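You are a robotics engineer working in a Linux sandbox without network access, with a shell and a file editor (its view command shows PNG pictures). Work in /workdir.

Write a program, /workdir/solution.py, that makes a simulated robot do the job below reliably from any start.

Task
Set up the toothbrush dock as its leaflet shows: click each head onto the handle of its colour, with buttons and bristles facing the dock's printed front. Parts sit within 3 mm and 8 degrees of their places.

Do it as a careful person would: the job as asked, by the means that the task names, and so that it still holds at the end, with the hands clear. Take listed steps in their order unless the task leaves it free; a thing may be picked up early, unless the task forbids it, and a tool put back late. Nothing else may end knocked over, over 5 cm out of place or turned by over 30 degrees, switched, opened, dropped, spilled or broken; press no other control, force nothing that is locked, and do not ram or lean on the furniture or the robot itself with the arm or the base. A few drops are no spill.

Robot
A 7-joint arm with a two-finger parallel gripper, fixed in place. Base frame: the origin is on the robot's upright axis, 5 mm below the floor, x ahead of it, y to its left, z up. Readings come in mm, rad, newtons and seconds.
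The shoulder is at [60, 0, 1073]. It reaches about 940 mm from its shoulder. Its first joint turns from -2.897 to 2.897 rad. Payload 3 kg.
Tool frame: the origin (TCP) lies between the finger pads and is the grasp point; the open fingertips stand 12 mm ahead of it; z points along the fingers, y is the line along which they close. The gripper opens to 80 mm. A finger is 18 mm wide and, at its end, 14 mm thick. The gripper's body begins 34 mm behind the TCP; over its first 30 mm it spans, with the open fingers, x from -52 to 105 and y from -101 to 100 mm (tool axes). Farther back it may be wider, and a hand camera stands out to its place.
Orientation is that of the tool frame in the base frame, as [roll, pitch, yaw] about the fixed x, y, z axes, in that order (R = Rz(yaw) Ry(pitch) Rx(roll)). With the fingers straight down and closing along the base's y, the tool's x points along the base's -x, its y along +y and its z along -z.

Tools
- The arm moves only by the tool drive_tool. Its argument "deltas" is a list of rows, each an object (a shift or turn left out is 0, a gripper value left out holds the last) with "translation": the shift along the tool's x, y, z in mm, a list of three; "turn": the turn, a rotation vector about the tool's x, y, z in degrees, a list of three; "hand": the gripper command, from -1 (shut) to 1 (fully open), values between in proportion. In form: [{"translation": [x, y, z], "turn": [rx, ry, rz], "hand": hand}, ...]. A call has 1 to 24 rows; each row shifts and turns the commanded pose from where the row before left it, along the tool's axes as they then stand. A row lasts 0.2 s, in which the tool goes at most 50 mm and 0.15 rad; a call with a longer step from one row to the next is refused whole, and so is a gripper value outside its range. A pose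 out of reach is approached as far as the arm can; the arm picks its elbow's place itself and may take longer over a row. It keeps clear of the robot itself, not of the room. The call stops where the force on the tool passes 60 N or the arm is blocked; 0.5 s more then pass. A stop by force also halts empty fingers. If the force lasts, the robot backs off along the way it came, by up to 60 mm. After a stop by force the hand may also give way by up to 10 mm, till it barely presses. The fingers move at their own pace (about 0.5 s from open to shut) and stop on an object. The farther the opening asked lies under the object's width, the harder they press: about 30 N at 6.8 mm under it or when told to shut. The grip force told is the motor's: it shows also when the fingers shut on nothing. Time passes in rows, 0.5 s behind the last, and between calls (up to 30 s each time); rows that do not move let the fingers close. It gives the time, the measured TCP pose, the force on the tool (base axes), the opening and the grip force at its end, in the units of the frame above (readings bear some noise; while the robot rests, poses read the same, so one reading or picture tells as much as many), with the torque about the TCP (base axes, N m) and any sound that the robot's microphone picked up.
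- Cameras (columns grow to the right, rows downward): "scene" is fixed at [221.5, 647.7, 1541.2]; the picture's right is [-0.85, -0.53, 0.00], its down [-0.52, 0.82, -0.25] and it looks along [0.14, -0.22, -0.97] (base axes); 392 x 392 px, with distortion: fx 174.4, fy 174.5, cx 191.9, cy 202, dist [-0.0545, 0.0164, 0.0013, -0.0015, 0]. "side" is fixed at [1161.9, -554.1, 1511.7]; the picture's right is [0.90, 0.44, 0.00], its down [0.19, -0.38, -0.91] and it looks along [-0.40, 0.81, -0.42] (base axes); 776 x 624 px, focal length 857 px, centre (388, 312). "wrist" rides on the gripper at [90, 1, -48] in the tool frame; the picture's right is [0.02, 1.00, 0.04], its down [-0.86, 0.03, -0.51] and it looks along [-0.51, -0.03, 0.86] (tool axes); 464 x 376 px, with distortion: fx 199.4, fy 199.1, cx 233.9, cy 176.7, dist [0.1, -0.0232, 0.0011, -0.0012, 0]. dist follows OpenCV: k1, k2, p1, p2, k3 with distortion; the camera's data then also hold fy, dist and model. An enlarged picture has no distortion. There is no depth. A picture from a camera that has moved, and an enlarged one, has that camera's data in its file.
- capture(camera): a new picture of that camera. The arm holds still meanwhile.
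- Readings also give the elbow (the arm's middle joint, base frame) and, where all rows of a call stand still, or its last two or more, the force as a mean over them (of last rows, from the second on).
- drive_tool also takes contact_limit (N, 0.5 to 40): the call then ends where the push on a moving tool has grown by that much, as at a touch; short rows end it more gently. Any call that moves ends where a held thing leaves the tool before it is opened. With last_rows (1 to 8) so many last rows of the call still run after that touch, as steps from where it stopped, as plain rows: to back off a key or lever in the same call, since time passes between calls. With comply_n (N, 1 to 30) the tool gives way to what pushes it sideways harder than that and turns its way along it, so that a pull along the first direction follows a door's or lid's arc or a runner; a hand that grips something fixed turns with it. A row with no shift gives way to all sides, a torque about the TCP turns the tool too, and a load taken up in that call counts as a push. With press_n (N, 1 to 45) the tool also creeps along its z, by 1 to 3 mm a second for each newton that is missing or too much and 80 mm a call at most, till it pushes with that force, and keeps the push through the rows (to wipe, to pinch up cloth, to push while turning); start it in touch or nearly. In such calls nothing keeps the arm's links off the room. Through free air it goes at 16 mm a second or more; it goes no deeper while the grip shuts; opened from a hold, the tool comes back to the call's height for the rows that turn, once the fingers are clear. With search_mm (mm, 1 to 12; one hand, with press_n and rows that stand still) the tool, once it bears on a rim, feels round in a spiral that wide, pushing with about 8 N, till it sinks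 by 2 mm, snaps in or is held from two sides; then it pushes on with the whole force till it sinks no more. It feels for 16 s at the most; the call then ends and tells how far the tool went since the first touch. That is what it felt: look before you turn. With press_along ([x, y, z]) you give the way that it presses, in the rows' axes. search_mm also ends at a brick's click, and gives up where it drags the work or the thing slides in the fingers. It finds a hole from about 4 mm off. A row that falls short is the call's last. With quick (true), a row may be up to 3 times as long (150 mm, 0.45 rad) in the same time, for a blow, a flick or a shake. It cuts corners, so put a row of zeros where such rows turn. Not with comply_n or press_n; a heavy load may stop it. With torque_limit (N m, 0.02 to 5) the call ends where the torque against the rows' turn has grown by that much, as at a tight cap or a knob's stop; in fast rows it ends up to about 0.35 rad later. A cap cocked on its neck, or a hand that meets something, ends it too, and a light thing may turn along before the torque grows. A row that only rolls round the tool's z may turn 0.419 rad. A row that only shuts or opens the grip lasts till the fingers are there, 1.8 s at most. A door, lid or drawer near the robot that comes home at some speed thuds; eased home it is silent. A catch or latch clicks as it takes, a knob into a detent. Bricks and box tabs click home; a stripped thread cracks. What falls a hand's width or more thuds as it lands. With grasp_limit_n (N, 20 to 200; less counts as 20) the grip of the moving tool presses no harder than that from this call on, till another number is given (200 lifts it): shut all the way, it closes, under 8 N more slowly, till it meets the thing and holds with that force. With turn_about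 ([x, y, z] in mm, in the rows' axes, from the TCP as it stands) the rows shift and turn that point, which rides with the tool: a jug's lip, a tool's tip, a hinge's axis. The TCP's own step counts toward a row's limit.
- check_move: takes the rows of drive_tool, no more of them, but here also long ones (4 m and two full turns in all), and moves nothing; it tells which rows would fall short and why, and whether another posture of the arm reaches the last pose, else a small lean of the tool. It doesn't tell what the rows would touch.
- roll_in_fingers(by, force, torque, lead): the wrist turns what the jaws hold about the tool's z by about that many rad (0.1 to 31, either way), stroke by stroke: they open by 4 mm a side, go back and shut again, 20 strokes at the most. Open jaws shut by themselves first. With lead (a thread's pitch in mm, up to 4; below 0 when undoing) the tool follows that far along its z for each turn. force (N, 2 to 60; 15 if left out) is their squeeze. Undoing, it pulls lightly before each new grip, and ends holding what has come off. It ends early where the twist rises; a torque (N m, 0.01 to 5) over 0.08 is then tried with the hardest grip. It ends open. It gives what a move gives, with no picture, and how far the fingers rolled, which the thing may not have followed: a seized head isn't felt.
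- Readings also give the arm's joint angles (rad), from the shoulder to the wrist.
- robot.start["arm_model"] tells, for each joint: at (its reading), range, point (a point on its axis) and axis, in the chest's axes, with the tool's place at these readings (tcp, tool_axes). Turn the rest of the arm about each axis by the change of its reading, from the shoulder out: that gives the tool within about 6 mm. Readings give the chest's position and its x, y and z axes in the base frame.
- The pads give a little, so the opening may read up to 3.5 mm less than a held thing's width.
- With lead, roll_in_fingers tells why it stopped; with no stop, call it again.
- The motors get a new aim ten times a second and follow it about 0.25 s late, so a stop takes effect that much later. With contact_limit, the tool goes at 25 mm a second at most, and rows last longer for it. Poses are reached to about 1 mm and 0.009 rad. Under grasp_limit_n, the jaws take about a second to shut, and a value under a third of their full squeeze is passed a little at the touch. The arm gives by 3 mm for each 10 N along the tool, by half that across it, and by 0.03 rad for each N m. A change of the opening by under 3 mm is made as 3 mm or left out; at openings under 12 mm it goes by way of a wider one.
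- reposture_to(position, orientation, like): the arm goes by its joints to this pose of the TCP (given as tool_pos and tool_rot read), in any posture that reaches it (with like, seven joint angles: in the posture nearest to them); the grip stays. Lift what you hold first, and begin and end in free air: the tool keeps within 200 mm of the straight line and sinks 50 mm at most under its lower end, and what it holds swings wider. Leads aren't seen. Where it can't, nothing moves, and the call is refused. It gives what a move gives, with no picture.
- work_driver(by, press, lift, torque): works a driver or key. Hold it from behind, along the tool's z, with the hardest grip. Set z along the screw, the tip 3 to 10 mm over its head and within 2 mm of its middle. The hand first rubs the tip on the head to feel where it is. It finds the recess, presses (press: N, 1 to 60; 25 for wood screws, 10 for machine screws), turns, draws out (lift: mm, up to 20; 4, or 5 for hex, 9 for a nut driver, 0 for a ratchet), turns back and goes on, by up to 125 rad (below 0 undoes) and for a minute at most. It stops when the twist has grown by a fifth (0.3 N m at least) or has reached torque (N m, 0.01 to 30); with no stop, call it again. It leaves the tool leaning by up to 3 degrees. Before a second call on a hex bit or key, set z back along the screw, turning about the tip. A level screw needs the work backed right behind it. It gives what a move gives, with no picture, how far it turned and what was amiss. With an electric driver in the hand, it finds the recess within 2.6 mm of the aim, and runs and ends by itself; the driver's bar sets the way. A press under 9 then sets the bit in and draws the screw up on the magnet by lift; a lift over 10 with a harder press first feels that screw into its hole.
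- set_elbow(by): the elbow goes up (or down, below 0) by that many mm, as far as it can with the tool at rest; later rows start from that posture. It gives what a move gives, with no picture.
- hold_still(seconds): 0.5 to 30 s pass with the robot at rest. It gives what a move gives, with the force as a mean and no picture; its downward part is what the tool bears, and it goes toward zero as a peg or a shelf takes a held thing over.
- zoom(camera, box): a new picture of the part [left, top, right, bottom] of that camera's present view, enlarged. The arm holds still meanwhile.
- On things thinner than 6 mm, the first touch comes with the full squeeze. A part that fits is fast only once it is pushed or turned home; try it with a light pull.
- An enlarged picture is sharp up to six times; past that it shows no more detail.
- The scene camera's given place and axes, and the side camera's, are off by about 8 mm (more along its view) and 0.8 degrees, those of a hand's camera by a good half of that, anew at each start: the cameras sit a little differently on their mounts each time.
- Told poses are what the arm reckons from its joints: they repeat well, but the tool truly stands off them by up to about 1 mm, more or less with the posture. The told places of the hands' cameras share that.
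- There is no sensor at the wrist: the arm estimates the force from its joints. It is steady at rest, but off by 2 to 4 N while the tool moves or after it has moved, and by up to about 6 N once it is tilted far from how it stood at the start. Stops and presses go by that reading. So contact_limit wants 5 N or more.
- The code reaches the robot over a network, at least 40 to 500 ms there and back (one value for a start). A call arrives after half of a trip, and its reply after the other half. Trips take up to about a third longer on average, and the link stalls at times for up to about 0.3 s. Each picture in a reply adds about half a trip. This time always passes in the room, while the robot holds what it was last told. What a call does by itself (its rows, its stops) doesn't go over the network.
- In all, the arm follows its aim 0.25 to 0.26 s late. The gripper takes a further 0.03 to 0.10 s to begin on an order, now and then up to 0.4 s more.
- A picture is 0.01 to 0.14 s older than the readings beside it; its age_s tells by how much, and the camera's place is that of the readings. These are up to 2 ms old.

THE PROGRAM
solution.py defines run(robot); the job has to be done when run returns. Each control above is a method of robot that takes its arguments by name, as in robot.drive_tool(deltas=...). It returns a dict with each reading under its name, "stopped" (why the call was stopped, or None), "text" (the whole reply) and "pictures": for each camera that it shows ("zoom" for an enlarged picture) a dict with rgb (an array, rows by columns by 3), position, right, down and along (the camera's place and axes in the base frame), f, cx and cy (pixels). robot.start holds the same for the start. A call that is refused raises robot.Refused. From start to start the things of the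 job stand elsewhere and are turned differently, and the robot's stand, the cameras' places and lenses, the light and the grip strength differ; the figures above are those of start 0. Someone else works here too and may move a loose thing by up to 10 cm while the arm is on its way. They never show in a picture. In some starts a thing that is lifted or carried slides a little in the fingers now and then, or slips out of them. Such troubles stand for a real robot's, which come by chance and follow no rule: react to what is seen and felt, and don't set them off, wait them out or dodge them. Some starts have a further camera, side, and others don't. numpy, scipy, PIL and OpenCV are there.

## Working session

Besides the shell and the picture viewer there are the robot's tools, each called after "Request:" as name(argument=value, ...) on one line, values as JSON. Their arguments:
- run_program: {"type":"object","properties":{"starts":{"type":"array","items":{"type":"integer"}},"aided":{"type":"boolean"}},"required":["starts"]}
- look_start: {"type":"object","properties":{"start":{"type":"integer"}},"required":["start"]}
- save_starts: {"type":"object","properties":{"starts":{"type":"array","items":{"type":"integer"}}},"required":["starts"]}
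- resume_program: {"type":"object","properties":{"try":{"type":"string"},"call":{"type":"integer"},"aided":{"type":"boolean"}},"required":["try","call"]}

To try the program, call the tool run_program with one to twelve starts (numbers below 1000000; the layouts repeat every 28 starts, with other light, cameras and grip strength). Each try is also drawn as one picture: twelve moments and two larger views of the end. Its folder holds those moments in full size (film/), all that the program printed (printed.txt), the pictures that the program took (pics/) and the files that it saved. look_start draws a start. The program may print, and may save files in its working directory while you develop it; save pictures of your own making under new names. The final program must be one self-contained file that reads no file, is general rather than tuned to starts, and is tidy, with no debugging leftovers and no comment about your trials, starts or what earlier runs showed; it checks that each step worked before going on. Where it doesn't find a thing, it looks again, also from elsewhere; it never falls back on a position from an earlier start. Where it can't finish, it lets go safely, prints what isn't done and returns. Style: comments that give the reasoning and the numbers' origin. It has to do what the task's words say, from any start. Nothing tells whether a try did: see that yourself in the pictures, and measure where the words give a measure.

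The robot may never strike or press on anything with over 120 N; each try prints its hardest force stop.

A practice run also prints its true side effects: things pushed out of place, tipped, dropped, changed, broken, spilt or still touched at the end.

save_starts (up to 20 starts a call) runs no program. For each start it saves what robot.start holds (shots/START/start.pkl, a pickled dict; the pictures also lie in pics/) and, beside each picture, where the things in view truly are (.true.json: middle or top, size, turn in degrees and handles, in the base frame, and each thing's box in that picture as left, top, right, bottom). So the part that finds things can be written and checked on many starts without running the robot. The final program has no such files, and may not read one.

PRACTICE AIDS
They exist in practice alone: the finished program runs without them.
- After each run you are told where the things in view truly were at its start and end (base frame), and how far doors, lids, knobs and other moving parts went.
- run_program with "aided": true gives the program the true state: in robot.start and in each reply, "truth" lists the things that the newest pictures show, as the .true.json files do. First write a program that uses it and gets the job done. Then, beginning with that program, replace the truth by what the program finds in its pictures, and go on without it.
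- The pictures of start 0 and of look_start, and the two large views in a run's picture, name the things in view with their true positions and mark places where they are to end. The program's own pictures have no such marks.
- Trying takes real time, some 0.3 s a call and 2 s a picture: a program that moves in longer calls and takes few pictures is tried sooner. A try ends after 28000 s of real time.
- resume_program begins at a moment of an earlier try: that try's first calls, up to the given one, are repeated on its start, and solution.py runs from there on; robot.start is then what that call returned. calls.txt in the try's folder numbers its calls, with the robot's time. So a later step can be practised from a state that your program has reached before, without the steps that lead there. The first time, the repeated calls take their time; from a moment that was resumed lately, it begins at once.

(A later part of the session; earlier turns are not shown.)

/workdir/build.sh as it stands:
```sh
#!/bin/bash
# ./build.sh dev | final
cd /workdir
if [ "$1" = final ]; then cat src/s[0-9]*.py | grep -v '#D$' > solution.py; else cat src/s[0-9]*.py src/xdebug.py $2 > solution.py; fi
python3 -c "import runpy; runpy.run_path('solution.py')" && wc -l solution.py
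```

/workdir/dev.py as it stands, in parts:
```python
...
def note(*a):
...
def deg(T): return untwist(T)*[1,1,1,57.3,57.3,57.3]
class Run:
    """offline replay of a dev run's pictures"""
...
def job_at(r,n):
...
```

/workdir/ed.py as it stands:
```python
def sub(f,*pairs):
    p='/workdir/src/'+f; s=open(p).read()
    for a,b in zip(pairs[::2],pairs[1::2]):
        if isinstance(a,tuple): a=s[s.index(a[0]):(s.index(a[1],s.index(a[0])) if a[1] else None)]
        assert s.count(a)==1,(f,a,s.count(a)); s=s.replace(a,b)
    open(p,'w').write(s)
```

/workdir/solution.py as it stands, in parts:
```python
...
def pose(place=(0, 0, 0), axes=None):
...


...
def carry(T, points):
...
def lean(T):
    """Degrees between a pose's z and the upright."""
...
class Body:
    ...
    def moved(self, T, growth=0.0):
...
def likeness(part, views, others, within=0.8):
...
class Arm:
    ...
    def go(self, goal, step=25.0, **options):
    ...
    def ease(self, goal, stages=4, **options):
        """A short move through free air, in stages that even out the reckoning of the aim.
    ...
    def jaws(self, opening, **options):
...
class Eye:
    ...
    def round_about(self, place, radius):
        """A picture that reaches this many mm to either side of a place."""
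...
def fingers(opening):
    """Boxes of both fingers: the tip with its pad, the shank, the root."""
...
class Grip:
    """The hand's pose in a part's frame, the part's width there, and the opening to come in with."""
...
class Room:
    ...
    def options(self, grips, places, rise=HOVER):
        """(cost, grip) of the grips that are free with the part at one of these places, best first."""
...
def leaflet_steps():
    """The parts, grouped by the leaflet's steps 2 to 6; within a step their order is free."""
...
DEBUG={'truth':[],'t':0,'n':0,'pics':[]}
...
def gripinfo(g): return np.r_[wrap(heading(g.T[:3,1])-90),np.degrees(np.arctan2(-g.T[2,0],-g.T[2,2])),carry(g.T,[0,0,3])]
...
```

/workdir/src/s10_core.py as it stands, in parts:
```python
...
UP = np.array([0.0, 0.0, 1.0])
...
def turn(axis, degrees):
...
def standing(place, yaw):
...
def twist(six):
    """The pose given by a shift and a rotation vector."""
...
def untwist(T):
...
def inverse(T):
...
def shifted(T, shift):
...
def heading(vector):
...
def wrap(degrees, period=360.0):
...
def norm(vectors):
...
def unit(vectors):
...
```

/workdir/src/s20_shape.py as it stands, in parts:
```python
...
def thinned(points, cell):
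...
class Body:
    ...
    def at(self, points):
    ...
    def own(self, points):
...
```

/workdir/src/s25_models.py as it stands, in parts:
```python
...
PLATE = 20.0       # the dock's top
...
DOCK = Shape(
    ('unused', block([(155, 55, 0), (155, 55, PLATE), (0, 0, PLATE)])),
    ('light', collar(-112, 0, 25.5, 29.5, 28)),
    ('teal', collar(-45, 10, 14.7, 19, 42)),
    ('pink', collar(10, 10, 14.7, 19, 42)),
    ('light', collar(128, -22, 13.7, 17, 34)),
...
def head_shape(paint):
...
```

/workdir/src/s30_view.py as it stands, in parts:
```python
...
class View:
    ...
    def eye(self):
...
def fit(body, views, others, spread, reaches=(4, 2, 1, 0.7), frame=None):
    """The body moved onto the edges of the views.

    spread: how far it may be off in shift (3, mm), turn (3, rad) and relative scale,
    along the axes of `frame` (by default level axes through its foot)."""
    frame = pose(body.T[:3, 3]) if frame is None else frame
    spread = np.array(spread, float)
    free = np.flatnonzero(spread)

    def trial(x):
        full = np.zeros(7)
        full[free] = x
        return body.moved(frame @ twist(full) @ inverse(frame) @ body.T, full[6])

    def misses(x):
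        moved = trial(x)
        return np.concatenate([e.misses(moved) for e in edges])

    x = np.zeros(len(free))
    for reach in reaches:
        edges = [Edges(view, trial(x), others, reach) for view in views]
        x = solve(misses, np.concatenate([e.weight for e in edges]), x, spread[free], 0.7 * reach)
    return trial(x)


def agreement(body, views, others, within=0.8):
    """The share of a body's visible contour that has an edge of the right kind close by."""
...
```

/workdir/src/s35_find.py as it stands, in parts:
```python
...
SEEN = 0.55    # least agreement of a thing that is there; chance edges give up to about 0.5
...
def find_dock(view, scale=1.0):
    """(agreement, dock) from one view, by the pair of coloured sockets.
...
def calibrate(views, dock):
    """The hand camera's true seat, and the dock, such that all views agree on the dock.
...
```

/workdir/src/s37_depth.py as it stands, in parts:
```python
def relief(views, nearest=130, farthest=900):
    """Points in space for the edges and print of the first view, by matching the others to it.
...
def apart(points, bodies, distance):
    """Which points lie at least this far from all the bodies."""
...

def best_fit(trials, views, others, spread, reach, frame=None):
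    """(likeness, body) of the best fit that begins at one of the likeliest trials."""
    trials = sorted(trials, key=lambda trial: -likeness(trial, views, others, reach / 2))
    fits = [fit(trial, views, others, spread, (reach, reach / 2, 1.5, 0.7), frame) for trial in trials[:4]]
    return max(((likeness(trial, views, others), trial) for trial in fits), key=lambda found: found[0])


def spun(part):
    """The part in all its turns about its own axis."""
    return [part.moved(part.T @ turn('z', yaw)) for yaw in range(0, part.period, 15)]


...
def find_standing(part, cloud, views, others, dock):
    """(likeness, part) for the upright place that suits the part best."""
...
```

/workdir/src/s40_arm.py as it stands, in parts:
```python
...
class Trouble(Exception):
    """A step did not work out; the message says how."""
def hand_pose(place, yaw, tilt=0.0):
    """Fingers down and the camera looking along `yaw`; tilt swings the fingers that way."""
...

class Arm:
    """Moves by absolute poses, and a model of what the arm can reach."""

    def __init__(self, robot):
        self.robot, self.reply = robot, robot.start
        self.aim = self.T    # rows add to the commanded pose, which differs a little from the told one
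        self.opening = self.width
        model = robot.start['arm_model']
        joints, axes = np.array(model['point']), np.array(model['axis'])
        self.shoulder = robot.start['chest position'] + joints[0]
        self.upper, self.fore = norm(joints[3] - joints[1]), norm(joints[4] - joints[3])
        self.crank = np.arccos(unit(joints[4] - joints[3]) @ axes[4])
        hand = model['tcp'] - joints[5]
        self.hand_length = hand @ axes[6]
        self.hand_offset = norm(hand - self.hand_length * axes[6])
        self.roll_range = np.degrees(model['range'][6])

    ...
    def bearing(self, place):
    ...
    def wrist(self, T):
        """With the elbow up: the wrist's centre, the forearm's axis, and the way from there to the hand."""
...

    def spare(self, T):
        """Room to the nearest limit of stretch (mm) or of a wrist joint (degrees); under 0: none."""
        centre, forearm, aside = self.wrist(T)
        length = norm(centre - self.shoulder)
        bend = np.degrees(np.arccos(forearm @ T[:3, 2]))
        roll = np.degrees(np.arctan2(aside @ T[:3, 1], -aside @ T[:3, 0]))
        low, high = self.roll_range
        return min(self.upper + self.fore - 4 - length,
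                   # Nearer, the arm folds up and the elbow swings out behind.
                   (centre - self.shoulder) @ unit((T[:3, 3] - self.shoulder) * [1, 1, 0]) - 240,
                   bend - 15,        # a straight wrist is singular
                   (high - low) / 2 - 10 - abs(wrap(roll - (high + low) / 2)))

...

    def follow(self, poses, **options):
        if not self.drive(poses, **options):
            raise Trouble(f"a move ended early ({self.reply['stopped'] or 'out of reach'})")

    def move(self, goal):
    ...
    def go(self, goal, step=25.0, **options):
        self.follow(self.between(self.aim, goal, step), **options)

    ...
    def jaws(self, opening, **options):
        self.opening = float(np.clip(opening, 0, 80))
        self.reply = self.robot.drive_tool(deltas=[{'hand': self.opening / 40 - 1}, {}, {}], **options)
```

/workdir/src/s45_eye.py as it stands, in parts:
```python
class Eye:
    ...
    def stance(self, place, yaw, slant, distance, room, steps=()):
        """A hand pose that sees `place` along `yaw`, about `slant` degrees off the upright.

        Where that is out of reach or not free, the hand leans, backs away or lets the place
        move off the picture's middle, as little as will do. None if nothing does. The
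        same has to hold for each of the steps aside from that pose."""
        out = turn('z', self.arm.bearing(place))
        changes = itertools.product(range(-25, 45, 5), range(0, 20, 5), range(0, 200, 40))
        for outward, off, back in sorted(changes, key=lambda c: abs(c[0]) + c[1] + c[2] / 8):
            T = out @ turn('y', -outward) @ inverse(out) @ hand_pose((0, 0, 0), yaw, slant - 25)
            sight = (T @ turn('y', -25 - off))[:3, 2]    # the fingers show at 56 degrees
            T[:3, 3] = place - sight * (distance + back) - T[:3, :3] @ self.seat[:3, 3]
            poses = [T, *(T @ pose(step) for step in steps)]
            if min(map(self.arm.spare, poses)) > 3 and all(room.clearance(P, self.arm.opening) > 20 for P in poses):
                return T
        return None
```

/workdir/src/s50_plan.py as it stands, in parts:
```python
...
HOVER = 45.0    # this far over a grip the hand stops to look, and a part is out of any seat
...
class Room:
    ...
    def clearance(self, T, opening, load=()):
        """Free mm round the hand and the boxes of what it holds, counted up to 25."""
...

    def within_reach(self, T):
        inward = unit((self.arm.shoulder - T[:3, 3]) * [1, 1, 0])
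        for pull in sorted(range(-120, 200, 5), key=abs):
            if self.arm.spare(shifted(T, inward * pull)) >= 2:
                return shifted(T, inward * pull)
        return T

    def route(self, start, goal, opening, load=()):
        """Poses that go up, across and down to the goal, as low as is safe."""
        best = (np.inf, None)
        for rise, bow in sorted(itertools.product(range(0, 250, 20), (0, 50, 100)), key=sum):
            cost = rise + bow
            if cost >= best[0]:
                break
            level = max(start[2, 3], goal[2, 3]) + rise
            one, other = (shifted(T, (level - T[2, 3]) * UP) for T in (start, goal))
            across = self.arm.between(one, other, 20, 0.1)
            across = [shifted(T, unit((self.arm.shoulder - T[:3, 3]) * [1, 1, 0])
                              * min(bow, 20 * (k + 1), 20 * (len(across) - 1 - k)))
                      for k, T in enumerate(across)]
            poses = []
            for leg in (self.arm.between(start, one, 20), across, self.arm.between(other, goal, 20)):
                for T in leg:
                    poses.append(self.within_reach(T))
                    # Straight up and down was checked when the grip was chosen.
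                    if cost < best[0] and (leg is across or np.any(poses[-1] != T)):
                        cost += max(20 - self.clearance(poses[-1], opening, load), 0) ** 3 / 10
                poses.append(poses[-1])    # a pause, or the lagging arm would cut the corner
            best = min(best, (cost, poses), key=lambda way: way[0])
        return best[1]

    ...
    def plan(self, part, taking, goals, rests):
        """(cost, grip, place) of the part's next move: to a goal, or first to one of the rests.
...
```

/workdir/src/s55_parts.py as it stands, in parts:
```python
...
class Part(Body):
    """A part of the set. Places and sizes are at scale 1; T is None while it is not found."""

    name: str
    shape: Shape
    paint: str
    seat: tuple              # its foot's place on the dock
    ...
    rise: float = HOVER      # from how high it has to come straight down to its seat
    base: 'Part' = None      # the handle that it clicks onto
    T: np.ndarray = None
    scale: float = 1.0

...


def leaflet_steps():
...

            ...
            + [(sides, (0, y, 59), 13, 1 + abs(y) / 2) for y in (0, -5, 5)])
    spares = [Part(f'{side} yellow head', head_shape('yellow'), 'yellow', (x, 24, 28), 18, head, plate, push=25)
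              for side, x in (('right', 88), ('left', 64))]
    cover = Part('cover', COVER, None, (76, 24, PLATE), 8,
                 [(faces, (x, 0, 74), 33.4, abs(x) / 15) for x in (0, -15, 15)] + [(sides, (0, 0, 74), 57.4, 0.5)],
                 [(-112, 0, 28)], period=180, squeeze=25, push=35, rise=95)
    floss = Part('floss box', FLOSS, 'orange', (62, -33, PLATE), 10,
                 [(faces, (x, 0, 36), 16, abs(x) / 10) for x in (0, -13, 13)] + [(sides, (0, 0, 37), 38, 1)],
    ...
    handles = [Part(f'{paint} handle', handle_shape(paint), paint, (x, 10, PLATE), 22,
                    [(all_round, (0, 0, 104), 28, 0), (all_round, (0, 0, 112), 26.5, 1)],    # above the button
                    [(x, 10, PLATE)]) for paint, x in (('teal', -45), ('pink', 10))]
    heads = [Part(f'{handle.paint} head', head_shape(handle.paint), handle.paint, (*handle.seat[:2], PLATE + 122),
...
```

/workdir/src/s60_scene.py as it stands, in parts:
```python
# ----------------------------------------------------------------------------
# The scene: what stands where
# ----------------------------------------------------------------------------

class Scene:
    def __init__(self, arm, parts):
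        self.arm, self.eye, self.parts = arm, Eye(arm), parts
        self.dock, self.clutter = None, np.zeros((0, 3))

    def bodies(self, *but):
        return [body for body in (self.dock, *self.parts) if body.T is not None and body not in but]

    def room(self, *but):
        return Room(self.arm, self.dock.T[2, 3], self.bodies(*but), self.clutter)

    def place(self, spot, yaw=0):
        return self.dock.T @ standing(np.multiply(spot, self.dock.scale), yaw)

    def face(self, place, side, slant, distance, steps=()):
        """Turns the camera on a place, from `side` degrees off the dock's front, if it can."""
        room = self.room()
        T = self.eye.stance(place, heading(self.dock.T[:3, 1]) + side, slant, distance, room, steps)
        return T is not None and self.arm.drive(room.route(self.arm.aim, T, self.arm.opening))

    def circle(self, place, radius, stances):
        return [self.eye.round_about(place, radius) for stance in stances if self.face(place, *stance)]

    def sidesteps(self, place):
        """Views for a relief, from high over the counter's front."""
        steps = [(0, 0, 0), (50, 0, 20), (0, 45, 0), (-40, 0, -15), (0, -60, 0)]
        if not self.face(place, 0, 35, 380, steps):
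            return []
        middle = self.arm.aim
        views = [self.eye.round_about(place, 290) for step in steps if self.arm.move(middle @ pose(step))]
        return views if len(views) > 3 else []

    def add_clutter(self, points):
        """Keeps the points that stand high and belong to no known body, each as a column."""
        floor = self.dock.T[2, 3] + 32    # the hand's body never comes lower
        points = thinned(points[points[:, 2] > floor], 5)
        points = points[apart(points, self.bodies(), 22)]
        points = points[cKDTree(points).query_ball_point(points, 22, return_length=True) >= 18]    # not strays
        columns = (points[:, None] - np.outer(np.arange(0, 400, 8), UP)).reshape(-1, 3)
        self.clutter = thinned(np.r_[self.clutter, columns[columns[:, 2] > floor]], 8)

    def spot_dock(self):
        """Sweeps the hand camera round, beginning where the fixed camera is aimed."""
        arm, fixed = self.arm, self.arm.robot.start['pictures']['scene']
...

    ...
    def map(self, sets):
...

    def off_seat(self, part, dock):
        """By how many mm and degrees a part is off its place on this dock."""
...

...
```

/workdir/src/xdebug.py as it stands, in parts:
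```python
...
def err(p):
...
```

View /workdir/v/a.png

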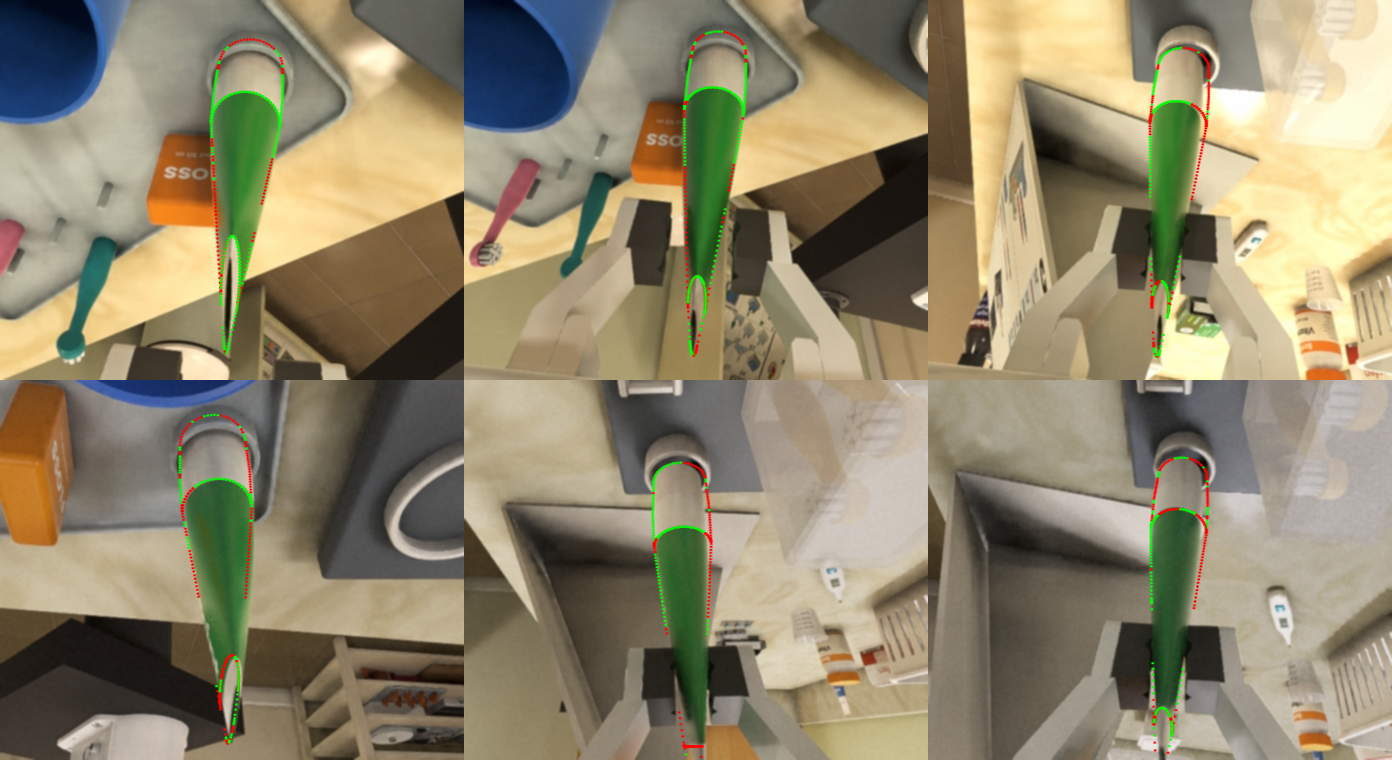

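```bash
cd /workdir && python3 - <<'E'
from ed import sub
sub('s40_arm.py',('    def spare(self, T):','    def follow('),'''    def roll(self, T):
        """The last joint's angle in degrees."""
        aside, middle = self.wrist(T)[2], self.roll_range.mean()
        return middle + wrap(np.degrees(np.arctan2(aside @ T[:3, 1], -aside @ T[:3, 0])) - middle)

    def slack(self, T):
        """By how many mm the arm could stretch farther."""
        return self.upper + self.fore - 4 - norm(self.wrist(T)[0] - self.shoulder)

    def spare(self, T):
        """Room to the nearest limit of stretch (mm) or of a wrist joint (degrees); under 0: none."""
        centre, forearm, _ = self.wrist(T)
        z, level = T[:3, 2], unit(np.cross(UP, forearm))
        return min(self.slack(T),
                   # Nearer, the arm folds up and the elbow swings out behind.
                   (centre - self.shoulder) @ unit((T[:3, 3] - self.shoulder) * [1, 1, 0]) - 240,
                   np.degrees(np.arccos(forearm @ z)) - 15,    # a straight wrist is singular
                   125 - abs(heading([z @ np.cross(level, forearm), z @ level])),    # the forearm's twist
                   np.ptp(self.roll_range) / 2 - 10 - abs(self.roll(T) - self.roll_range.mean()))

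    def between(self, A, B):
        """Poses from A (left out) to B, along which the last joint turns evenly, so within its range.

        If the wrist would straighten on the way, the hand comes upright in the middle."""
        ends = []
        for T in (A, B):
            axis = np.cross(-UP, T[:3, 2])
            ends.append(np.r_[T[:3, 3], unit(axis) * np.arctan2(norm(axis), -T[2, 2]), self.roll(T)])
        change = ends[1] - ends[0]
        count = int(max(norm(change[:3]) / 20, (norm(change[3:6]) + abs(np.radians(change[6]))) / 0.1)) + 1
        for righting in (0, 1):
            poses = []
            for share in np.linspace(0, 1, count + 1)[1:]:
                state = ends[0] + share * change
                state[3:6] *= 1 - righting * np.sin(np.pi * share)
                T = twist(state[:6]) @ hand_pose((0, 0, 0), 0)
                poses.append(T @ turn('z', state[6] - self.roll(T)))
            if all(self.wrist(T)[1] @ T[:3, 2] < np.cos(np.radians(15)) for T in poses):
                break
        return poses

    def drive(self, poses, **options):
        """One row for each pose, or more if the step is too long. Tells whether all of them ran."""
        rows = []
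        for goal in poses:
            for T in straight(self.aim, goal, 45):
                step = untwist(inverse(self.aim) @ T)
                rows.append({'translation': step[:3].tolist(), 'turn': np.degrees(step[3:]).tolist()})
                self.aim = T
        for first in range(0, len(rows), 24):
            self.reply = self.robot.drive_tool(deltas=rows[first:first + 24], **options)
            if self.reply['stopped'] or 'out of reach' in self.reply['text']:
                self.aim = self.T
                return False
        return True

''',
'self.follow(self.between(self.aim, goal, step), **options)','self.follow(straight(self.aim, goal, step), **options)',
'class Arm:','''def straight(A, B, step=25.0):
    """Poses from A (left out) to B, at most `step` mm and 0.14 rad apart."""
    change = untwist(inverse(A) @ B)
    count = int(max(norm(change[:3]) / step, norm(change[3:]) / 0.14)) + 1
    return [A @ twist(change * share) for share in np.linspace(0, 1, count + 1)[1:]]


class Arm:''')
sub('s50_plan.py',('    def within_reach','    def route'),'''    def drawn_in(self, T, least=0):
        """T moved toward the robot by at least so many mm, and until it is within reach."""
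        inward = unit((self.arm.shoulder - T[:3, 3]) * [1, 1, 0])
        pulls = (pull for pull in range(least, 300, 5) if self.arm.slack(shifted(T, inward * pull)) >= 0)
        return shifted(T, inward * next(pulls, least))

''',
('            across = self.arm.between(one','                poses.append(poses[-1])'),'''            across = self.arm.between(one, other)
            poses = []
            for leg in (straight(start, one, 20), across, straight(other, goal, 20)):
                for k, T in enumerate(leg):
                    poses.append(self.drawn_in(T, min(bow, 20 * (k + 1), 20 * (len(leg) - 1 - k)) * (leg is across)))
                    # Straight up and down was checked when the grip was chosen.
                    if cost < best[0] and (leg is across or np.any(poses[-1] != T)):
                        cost += max(20 - self.clearance(poses[-1], opening, load), 0) ** 3 / 10
                        cost += max(-self.arm.spare(poses[-1]), 0)
''')
sub('s37_depth.py',('def best_fit(','def spun('),'''def best_fit(trials, views, others, spread, reach, frame=None, score=likeness):
    """(score, body) of the best fit that begins at one of the likeliest trials."""
    trials = sorted(trials, key=lambda trial: -score(trial, views, others, reach / 2))
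    fits = [fit(trial, views, others, spread, (reach, reach / 2, 1.5, 0.7), frame) for trial in trials[:4]]
    return max(((score(trial, views, others), trial) for trial in fits), key=lambda found: found[0])


''')
sub('s55_parts.py',"(all_round, (0, 0, 112), 26.5, 1)],    # above the button\n                    [(x, 10, PLATE)])",
"(all_round, (0, 0, 112), 26, 1)],    # above the button\n                    [(x, 10, PLATE)], rise=105)    # so high, its foot shows clear of the socket of its colour\n              ")
E
python3 - <<'E'
exec(open('/workdir/dev.py').read())
for name,n,prev,nxt in (('011_start1',211,'toothpaste tube','floss box'),('011_start2',202,'toothpaste tube','floss box'),('011_start3',262,'floss box','cup')):
    r=Run(name); j=job_at(r,n); p=j.P[prev]; p.T=j.scene.place(p.seat); q=j.P[nxt]
    t=time.time(); _,g,pl=j.plan(q); A=shifted(j.arm.aim,UP*28); B=shifted(q.T@g.T,UP*HOVER); t1=time.time()
    P=j.scene.room().route(A,B,g.opening); print(len(P),t1-t,time.time()-t1,min(map(j.arm.spare,P)),np.max([abs(deg(inverse(a)@b)) for a,b in zip([A]+P,P)],0),abs(P[-1]-B).max(),abs(j.arm.between(A,B)[-1]-B).max(), j.arm.roll(j.arm.T), np.degrees(r.d['start']['joint angles'][6]))
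E
```

```text
plan floss box 27 9.70 [-180.0 -40.0 -13.0 0.0 35.9] [62.0 -33.0 20.0]
27 4.044007301330566 0.028002023696899414 10.919690697389644 [19.43 12.91 13.86  1.73  2.42  4.85] 1.1368683772161603e-13 2.842170943040401e-14 110.82765333724085 105.71071320163688
plan floss box 20 12.37 [90.0 -50.0 0.0 0.0 36.0] [62.0 -33.0 20.0]
27 4.696850061416626 0.02974247932434082 9.977240532105974 [19.69 14.86 11.31  2.21  3.33  5.59] 5.684341886080802e-14 5.684341886080802e-14 51.76857224495562 51.27972266420868
plan cup 59 2.44 [0.0 0.0 0.0 0.0 63.8] [-112.0 0.0 20.0]
25 0.49889540672302246 0.05844616889953613 2.150499306933881 [17.28 17.58 12.03  2.23  2.23 13.47] 0.0 3.3306690738754696e-16 80.44486743887943 79.92761242074984
```

```bash
cd /workdir && python3 - <<'E'
from ed import sub
sub('s40_arm.py',"        self.opening = self.width\n","        self.load = []    # boxes round what the fingers hold, in the tool's axes\n",
("        self.opening = float(np.clip","\n\n\n"),"""        hand = float(np.clip(opening / 40 - 1, -1, 1))
        self.reply = self.robot.drive_tool(deltas=[{'hand': hand}, {}, {}], **options)""")
sub('s45_eye.py','self.arm.opening) > 20','self.arm.width, self.arm.load) > 20')
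sub('s50_plan.py','''    def route(self, start, goal, opening, load=()):
        """Poses that go up, across and down to the goal, as low as is safe."""
''','''    def route(self, goal):
        """Poses that take the hand up, across and down to the goal, as low as is safe."""
        start, opening, load = self.arm.aim, self.arm.width, self.arm.load
''')
sub('s55_parts.py',"    base: 'Part' = None      # the handle that it clicks onto\n","    base: 'Part' = None      # the handle that it clicks onto\n    under: 'Part' = None     # the cover that will hide it\n",
("    spares = [Part(","    cover = Part("),"",
"    floss = Part(","""    spares = [Part(f'{side} yellow head', head_shape('yellow'), 'yellow', (x, 24, 28), 18, head, plate,
                   push=25, under=cover) for side, x in (('right', 88), ('left', 64))]
    floss = Part(""")
sub('s60_scene.py','room.route(self.arm.aim, T, self.arm.opening)','room.route(T)',
('    def add_clutter','    def spot_dock'),'''    def add_clutter(self, points):
        """Keeps the points that stand high and belong to no known body, each as a column."""
        floor = self.dock.T[2, 3] + 32    # the hand's body never comes lower
        points = np.r_[self.points, points]
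        points = thinned(points[points[:, 2] > floor], 5)
        points = self.points = points[apart(points, self.bodies(), 22)]
        points = points[cKDTree(points).query_ball_point(points, 22, return_length=True) >= 18]    # not strays
        columns = (points[:, None] - np.outer(np.arange(0, 400, 8), UP)).reshape(-1, 3)
        self.clutter = thinned(columns[columns[:, 2] > floor], 8)

''',
"        self.dock, self.clutter = None, np.zeros((0, 3))\n","        self.dock = None\n        self.points = self.clutter = np.zeros((0, 3))\n",
('    def spot_dock','    def off_seat'),'''    def spot_dock(self, scale=1.0):
        """Sweeps the hand camera round, beginning where the fixed camera is aimed."""
        arm, fixed = self.arm, self.arm.robot.start['pictures']['scene']
        first = arm.bearing(np.add(fixed['position'], np.multiply(fixed['along'], 700)))
        arm.move(shifted(arm.aim, UP * max(arm.shoulder[2] + 110 - arm.aim[2, 3], 0)))
        for tilt, swing in itertools.product((10, 25), (0, -25, 25, -50, 50, -80, 80)):
            if arm.move(standing(arm.shoulder, first + swing) @ hand_pose((400 + 3 * tilt, 0, 110), 0, tilt)):
                score, dock = find_dock(self.eye.view(), scale)
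                if score > SEEN:
                    return dock
        raise Trouble('the dock was not found')

    def measure(self):
        """Finds the dock and what stands round it, and calibrates the camera on the way."""
        self.dock = self.spot_dock()
        sets = [views for views in (self.sidesteps(self.dock.at((x, 0, 110))) for x in (-130, 130)) if views]
        far = [view for views in sets for view in views[::2]]
        self.eye.mount, self.dock = calibrate(far, self.dock)
        self.map(sets)
        near = self.circle(self.dock.at((-15, 0, 30)), 160,
                           [(0, 50, 280), (-70, 30, 230), (0, 20, 200), (80, 30, 230), (170, 30, 230)])
        self.eye.mount, self.dock = calibrate(far[::2] + near, self.dock)
        note('cal', deg(self.eye.mount), self.dock.T[:3, 3], self.dock.scale, len(near))  #D
        self.map(sets)
        for part in self.parts:
            part.scale = self.dock.scale

    def map(self, sets):
        for view in itertools.chain(*sets):
            view.T = view.told @ self.eye.mount
        self.points = np.zeros((0, 3))
        self.add_clutter(np.concatenate([relief(views)[0] for views in sets]))

    def follow_dock(self):
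        """Finds the dock anew, in case it was moved, and moves what stands on it along."""
        views = self.circle(self.dock.middle(), 280, [(0, 30, 330)])
        score, found = find_dock(views[0], self.dock.scale, self.bodies(self.dock), self.dock) if views else (0, None)
        if score < SEEN:
            found = self.spot_dock(self.dock.scale)
        found.T[2, 3] = self.dock.T[2, 3]
        self.move_dock(found)
        views = self.circle(found.middle(), 170, [(-50, 30, 260), (30, 30, 260)])
        if views:
            self.move_dock(fit(found, views, self.bodies(found), (9, 9, 0, 0, 0, 0.05, 0), (9, 5, 3, 1.5, 0.8)))
        note('dock anew', score, self.dock.T[:3, 3])  #D

    def move_dock(self, dock):
        for part in self.bodies(self.dock):
            if np.all(abs(self.dock.own(part.T[:3, 3])[:2]) < DOCK.high[:2]):
                part.T = dock.T @ inverse(self.dock.T) @ part.T
        self.dock = dock

    def seek(self, places):
        """Looks round these places, in turn, until no part is missing."""
        for place in places:
            # Tall before short, so that a handle is not taken for the head of its colour.
            missing = sorted((part for part in self.parts if part.T is None),
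                             key=lambda part: (not part.paint, -part.shape.high[2]))
            views = self.sidesteps(place) if missing else []
            if not views:
                continue
            points, colours = relief(views)
            near = norm(points[:, :2] - place[:2]) < 260    # farther out, few of the views show a thing
            cloud = points[near], colours[near]
            found = self.identify(missing, cloud, views[::2])
            if found:
                middle, radius = cv2.minEnclosingCircle(np.float32([part.middle()[:2] for part in found]))
                views = views[:1] + self.circle(np.r_[middle, self.dock.T[2, 3] + 55], radius + 75,
                                                [(-60, 35, 280), (20, 35, 280), (100, 35, 280), (180, 25, 280)])
                self.identify(missing, cloud, views)
            self.add_clutter(points)

    def identify(self, parts, cloud, views):
        for part in parts:
            part.T = None
            score, found = find_standing(part, cloud, views, self.bodies(), self.dock)
            part.T = found.T if score > SEEN + 0.05 else None
            note('found', part.name, len(views), score, found and err(found))  #D
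        return [part for part in parts if part.T is not None]

''')
E
```

```text
(no output)
```

```bash
cd /workdir && python3 - <<'E'
from ed import sub
sub('s30_view.py','    for reach in reaches:\n','    for reach in reaches if views else ():\n')
sub('s60_scene.py',('    def follow_dock','    def move_dock'),'''    def follow_dock(self):
        """Measures the dock anew, and looks round for it if it is gone from its place."""
        for _ in range(2):
            views = self.circle(self.dock.middle(), 170, [(-50, 30, 280), (30, 30, 280)])
            others = self.bodies(self.dock)
            found = fit(self.dock, views, others, (9, 9, 0, 0, 0, 0.05, 0), (9, 5, 3, 1.5, 0.8))
            note('dock anew', agreement(found, views, others), found.T[:3, 3])  #D
            if agreement(found, views, others) > SEEN:
                return self.move_dock(found)
            found = self.spot_dock(self.dock.scale)
            found.T[2, 3] = self.dock.T[2, 3]
            self.move_dock(found)
        raise Trouble('the dock could not be measured')

''',
'''    def move_dock(self, dock):
''','''    def move_dock(self, dock):
        """Takes over a new pose of the dock; what stands on it goes along."""
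''',
'    def add_clutter(self, points):','    def add_clutter(self, *clouds):',
'np.r_[self.points, points]\n','np.concatenate([self.points, *clouds])\n',
'self.add_clutter(np.concatenate([relief(views)[0] for views in sets]))','self.add_clutter(*(relief(views)[0] for views in sets))',
'            points, colours = relief(views)\n','            points, colours = relief(views)\n            self.add_clutter(points)\n',
'''                self.identify(missing, cloud, views)
            self.add_clutter(points)
''','''                self.identify(missing, cloud, views)
                self.add_clutter()
''',
('    def off_seat',None),'''    def off_seat(self, part):
        """By how many mm and degrees a part is off its place on the dock."""
        T = inverse(self.place(part.seat)) @ part.T
        middle = (0, 0, part.shape.high[2] / 2)
        turned = abs(wrap(heading(T[:3, 0]), part.period)) if part.period >= 180 else 0
        return norm(carry(T, middle) - middle), max(turned, lean(T))

    def inspect(self, parts):
        """Measures these parts afresh from the dock's front. Gives those that sit well."""
        corners = np.concatenate([part.corners() for part in parts])
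        corners = np.r_[corners, self.dock.at([(-65, -45, PLATE), (100, 40, PLATE)])]
        middle = (corners.min(0) + corners.max(0)) / 2
        views = [self.eye.view(corners) for side in (-45, 10) if self.face(middle, side, 45, 260)]
        dock = fit(self.dock, views, self.bodies(self.dock), (2, 2, 2, 0, 0, 0.005, 0), (3, 1.5, 0.8))
        if agreement(dock, views, self.bodies(self.dock)) < SEEN - 0.1:
            raise Trouble('the dock is not seen at its place')
        for view in views:    # the dock cannot have risen, so that much is the camera's error
            view.T = shifted(view.T, UP * (self.dock.T - dock.T)[2, 3])
        dock.T[2, 3] = self.dock.T[2, 3]
        self.move_dock(dock)
        good = []
        for part in parts:
            others = self.bodies(part)
            found = fit(part, views, others, (2, 2, 4, 0.03, 0.03, 0.1, 0), (5, 3, 1.5, 0.8))
            score = likeness(found, views, others)
            if part.period == 360:
                other_score, other = best_fit(spun(found), views, others, (1, 1, 1, 0.01, 0.01, 0.2, 0), 3)
                score, found = (other_score, other) if other_score > score + 0.05 else (score, found)
            off, turned = self.off_seat(found)
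            note('inspect', part.name, len(views), score, off, turned, err(found))  #D
            part.T = found.T if score > SEEN - 0.1 else None
            if part.T is not None and off < 2.2 and turned < 5:    # of the 3 mm and 8 degrees allowed
                good.append(part)
        return good


''')
open('src/s70_job.py','w').write('''# ----------------------------------------------------------------------------
# The job
# ----------------------------------------------------------------------------

class Job:
    def __init__(self, robot):
        self.steps = leaflet_steps()
        self.parts = sum(self.steps, [])
        self.arm = Arm(robot)
        self.scene = Scene(self.arm, self.parts)
        self.eye = self.scene.eye
        self.placed = set()      # put into their seats
        self.checked = set()     # and seen there since
        self.held = self.grip = None
        self.hints = []          # where things went missing

    def do(self):
        """Works until all is seen in place. A job without mishap takes about 20 moves and checks."""
        self.scene.measure()
        troubles, unsure = 0, False
        for _ in range(70):
            try:
                if unsure:
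                    self.take_stock()
                unsure = False
                if self.work():
                    return
            except Trouble as trouble:
                note('TROUBLE', trouble)  #D
                troubles, unsure = troubles + 1, True
                if troubles > 3:
                    raise
                self.back_off()
        raise Trouble('the parts do not stay in their places')

    def work(self):
        """Makes the next move or check. Tells whether the job is done."""
        scene = self.scene
        scene.seek([*self.hints[::-1], *scene.dock.at([(x, y, 85) for y in (60, 250) for x in (-390, -620, -150, 150, 400)])])
        for step in self.steps:
            todo = [part for part in step if part not in self.placed]
            if todo:
                self.advance(todo)
                return False
            if not self.checked.issuperset(step):
                self.check(step)
                return False
        return all(self.check(step) for step in self.steps[1:-1])

    def check(self, parts):
        good = set(self.scene.inspect(parts))
        self.placed -= set(parts) - good
        self.checked = (self.checked | good) & self.placed
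        return len(good) == len(parts)

    def back_off(self):
        arm = self.arm
        self.hints.append(np.r_[arm.T[:2, 3], self.scene.dock.T[2, 3] + 60])
        if not self.held:
            arm.jaws(arm.width + 4)
        arm.drive(straight(arm.aim, self.scene.room().drawn_in(shifted(arm.aim, UP * 2 * HOVER)), 10))

    def take_stock(self):
        """After a mishap nothing is taken for granted: all that is not yet placed is sought anew."""
        self.scene.follow_dock()
        for part in self.parts:
            if part not in self.placed and not self.held:
                part.T = None

    def plan(self, part):
        scene, room = self.scene, self.scene.room(part)
        goals = [scene.place(part.seat, yaw) for yaw in range(0, 360, part.period)]
        rests = [scene.place(spot, yaw) for spot in part.rests for yaw in range(0, 360, 15)
                 if apart(scene.dock.at([spot]), [*scene.bodies(part, scene.dock), part.moved(pose())], part.shape.high[0] + 8)[0]]
        taking = [(0, self.grip)] if self.held else room.options(part.grips, [part.T])
        move = room.plan(part, taking, goals, rests)
        note('plan', part.name, len(taking), move[0], move[1] and gripinfo(move[1]), move[1] and scene.dock.own(move[2][:3, 3]))  #D
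        return move

    def advance(self, todo):
        """Makes one move with the first of these parts that can be moved."""
        for part in [self.held] if self.held else todo:
            if part.T is None:
                raise Trouble(f'the {part.name} was not found')
            _, grip, place = self.plan(part)
            if grip:
                if not self.held:
                    self.take(part, grip)
                return self.put(part, place)
        raise Trouble(f'there is no free way to move the {part.name}')

    def take(self, part, grip):
        arm, others = self.arm, self.scene.bodies(part)
        arm.jaws(grip.opening)
        arm.follow(self.scene.room().route(shifted(part.T @ grip.T, UP * HOVER)))
        views = []
        for _ in range(2):    # from above, then with the fingers beside it: it may have been moved
            views.append(self.eye.view(part.corners(), 8))
            found = fit(part, views, others, (3, 3, 2, 0, 0, 0.1, 0), (5, 3, 1.5, 0.7))
            note(' see', deg(inverse(part.T) @ found.T), agreement(found, views[-1:], others), err(found))  #D
            if agreement(found, views[-1:], others) < SEEN - 0.1:
                raise Trouble(f'the {part.name} is no longer where it stood')
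            part.T = found.T
            arm.ease(part.T @ grip.T, 2, contact_limit=12)
        arm.jaws(0, grasp_limit_n=part.squeeze)
        note(' shut', arm.width, grip.width, arm.reply['finger_force'])  #D
        if not -5.5 < arm.width - grip.width < 3:    # the pads give by up to 3.5 mm
            arm.jaws(grip.opening)
            raise Trouble(f'the fingers did not close on the {part.name}')
        # Flat faces turn square to the pads as they close.
        T = inverse(part.T) @ arm.T
        self.held, self.grip = part, Grip(pose(T[:3, 3], grip.T[:3, :3]), grip.width, grip.opening)
        self.hold(self.grip.T)
        arm.go(shifted(arm.aim, UP * HOVER), step=8, contact_limit=25)

    def hold(self, T):
        """Notes the hand's pose in the held part's frame, and the room that the part takes up."""
        part = self.held
        self.grip.T, part.T = T, self.arm.T @ inverse(T)
        cloud = carry(inverse(T), part.shape.cloud[np.argsort(part.shape.cloud[:, 2])] * part.scale)
        self.arm.load = [(piece.min(0), piece.max(0)) for piece in np.array_split(cloud, 4)]

    def lose(self):
        self.held, self.arm.load = None, []

    def in_hand(self, place):
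        """Measures how the held part sits in the fingers. Gives the view, which also shows the place."""
        arm, part = self.arm, self.held
        others = self.scene.bodies(part)
        self.hold(self.grip.T)
        if arm.width < 2:
            part.T = None
            self.lose()
            raise Trouble(f'the {part.name} slipped out of the fingers')
        views = [self.eye.view([*part.corners(), place[:3, 3]], 8)]
        # It may lean a little between the pads, swing about the line through them, and slide.
        pads, spread = arm.T @ pose((0, 0, 3)), (1.5, 1, 1.5, 0.05, 0.05, 0.02, 0)
        score, found = best_fit([part], views, others, spread, 4, pads, agreement)
        for swings, slides, enough in (((-4, 0, 4), (-4, 0), 0.85), (range(-24, 25, 4), range(-12, 9, 4), 0.65)):
            if score < enough:
                trials = [part.moved(pads @ turn('xy', angles) @ inverse(pads) @ part.T @ pose(UP * slide))
                          for *angles, slide in itertools.product((-3, 0, 3), swings, slides)]
                other_score, other = best_fit(trials, views, others, spread, 4, pads, agreement)
                score, found = (other_score, other) if other_score > score + 0.03 else (score, found)
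        note(' held', deg(inverse(part.T) @ found.T), score, err(found), arm.width, arm.reply['finger_force'])  #D
        if score > SEEN - 0.1:
            self.hold(inverse(found.T) @ arm.T)
        return views[0]

    def sighted(self, place):
        """The place as it is seen beside the held part, so that the camera's errors cancel."""
        scene, part = self.scene, self.held
        views = [self.in_hand(place), self.eye.round_about(place[:3, 3], 130)]
        if part.base and self.is_seat(part, place):
            base, spread = part.base, (1.5, 1.5, 0.4, 0.02, 0.02, 0, 0)
        else:
            base, spread = scene.dock, (2, 2, 0.4, 0, 0, 0.003, 0)
        found = fit(base, views, scene.bodies(base), spread, (3, 2, 1, 0.6))
        note(' base', deg(inverse(base.T) @ found.T), agreement(found, views, scene.bodies(base)))  #D
        if agreement(found, views, scene.bodies(base)) < SEEN - 0.1:
            raise Trouble(f'the place for the {part.name} is not seen where it was')
        if base is part.base:
            return pose(found.at(UP * base.shape.high[2]) - UP * part.depth * part.scale, place[:3, :3])
        return found.T @ inverse(base.T) @ place

    def is_seat(self, part, place):
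        return norm(self.scene.dock.own(place[:3, 3]) - part.seat) < 1

    def put(self, part, place):
        arm, scene = self.arm, self.scene
        seat = self.is_seat(part, place)
        depth, rise = (part.depth * part.scale, part.rise) if seat else (0, HOVER)
        for attempt in range(8):
            arm.follow(scene.room(part).route(shifted(place @ self.grip.T, UP * rise)) if not attempt else
                       straight(arm.aim, shifted(arm.aim, UP * (rise - depth)), 10))
            self.sighted(place)
            T = place @ self.grip.T
            if scene.room(part).clearance(T, arm.width) < -1 or arm.spare(T) < -5:
                raise Trouble(f'the {part.name} has slid so far that the hand would not be free')
            arm.go(shifted(T, UP * (depth + 6)), step=10, contact_limit=12)
            goal = self.sighted(place)
            # After two misses the aim goes round in a widening spiral.
            goal = shifted(goal, turn('z', 137.5 * attempt)[:3, 0] * 0.8 * max(attempt - 1, 0) ** 0.5)
            self.push_home(part, goal @ self.grip.T, depth)
            self.in_hand(place)
            if (part.T - goal)[2, 3] < max(depth - 3, 3):
                break
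        else:
            raise Trouble(f'the {part.name} does not go into its place')
        arm.jaws(self.grip.opening)
        self.lose()
        part.T = shifted(place, UP * max((part.T - goal)[2, 3] - 2, 0))
        if seat and scene.off_seat(part)[1] < 1:
            self.placed.add(part)
        arm.go(shifted(arm.aim, UP * HOVER), step=10, contact_limit=15)

    def push_home(self, part, T, depth):
        """Lowers the hand from just over the seat's rim toward T, until the part bears."""
        arm = self.arm
        arm.ease(shifted(T, UP * (depth + 2)))
        unloaded = arm.force[2]
        for height in np.arange(depth - 3, -40, -3.0):
            arm.drive([shifted(T, UP * height)] * 3)
            left, force = arm.T[2, 3] - T[2, 3], arm.force[2] - unloaded
            note('   push', height, left, force, (arm.T - T)[:2, 3])  #D
            # On the rim, more force would only do harm; a click is pressed home firmly.
            enough = part.push / 2 if left < 2 and depth else 9 if left > depth - 2 else part.push
            if force > enough and left - height > 2 or left < -4 or arm.reply['stopped']:
                break
        arm.go(shifted(T, UP * left), step=4)


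def run(robot):
    job = Job(robot)
    DEBUG['job'] = job  #D
    job.do()
''')
E
./build.sh dev && python3 -m pyflakes solution.py 2>&1 | head
```

```text
1409 solution.py
python3.13: No module named pyflakes
```

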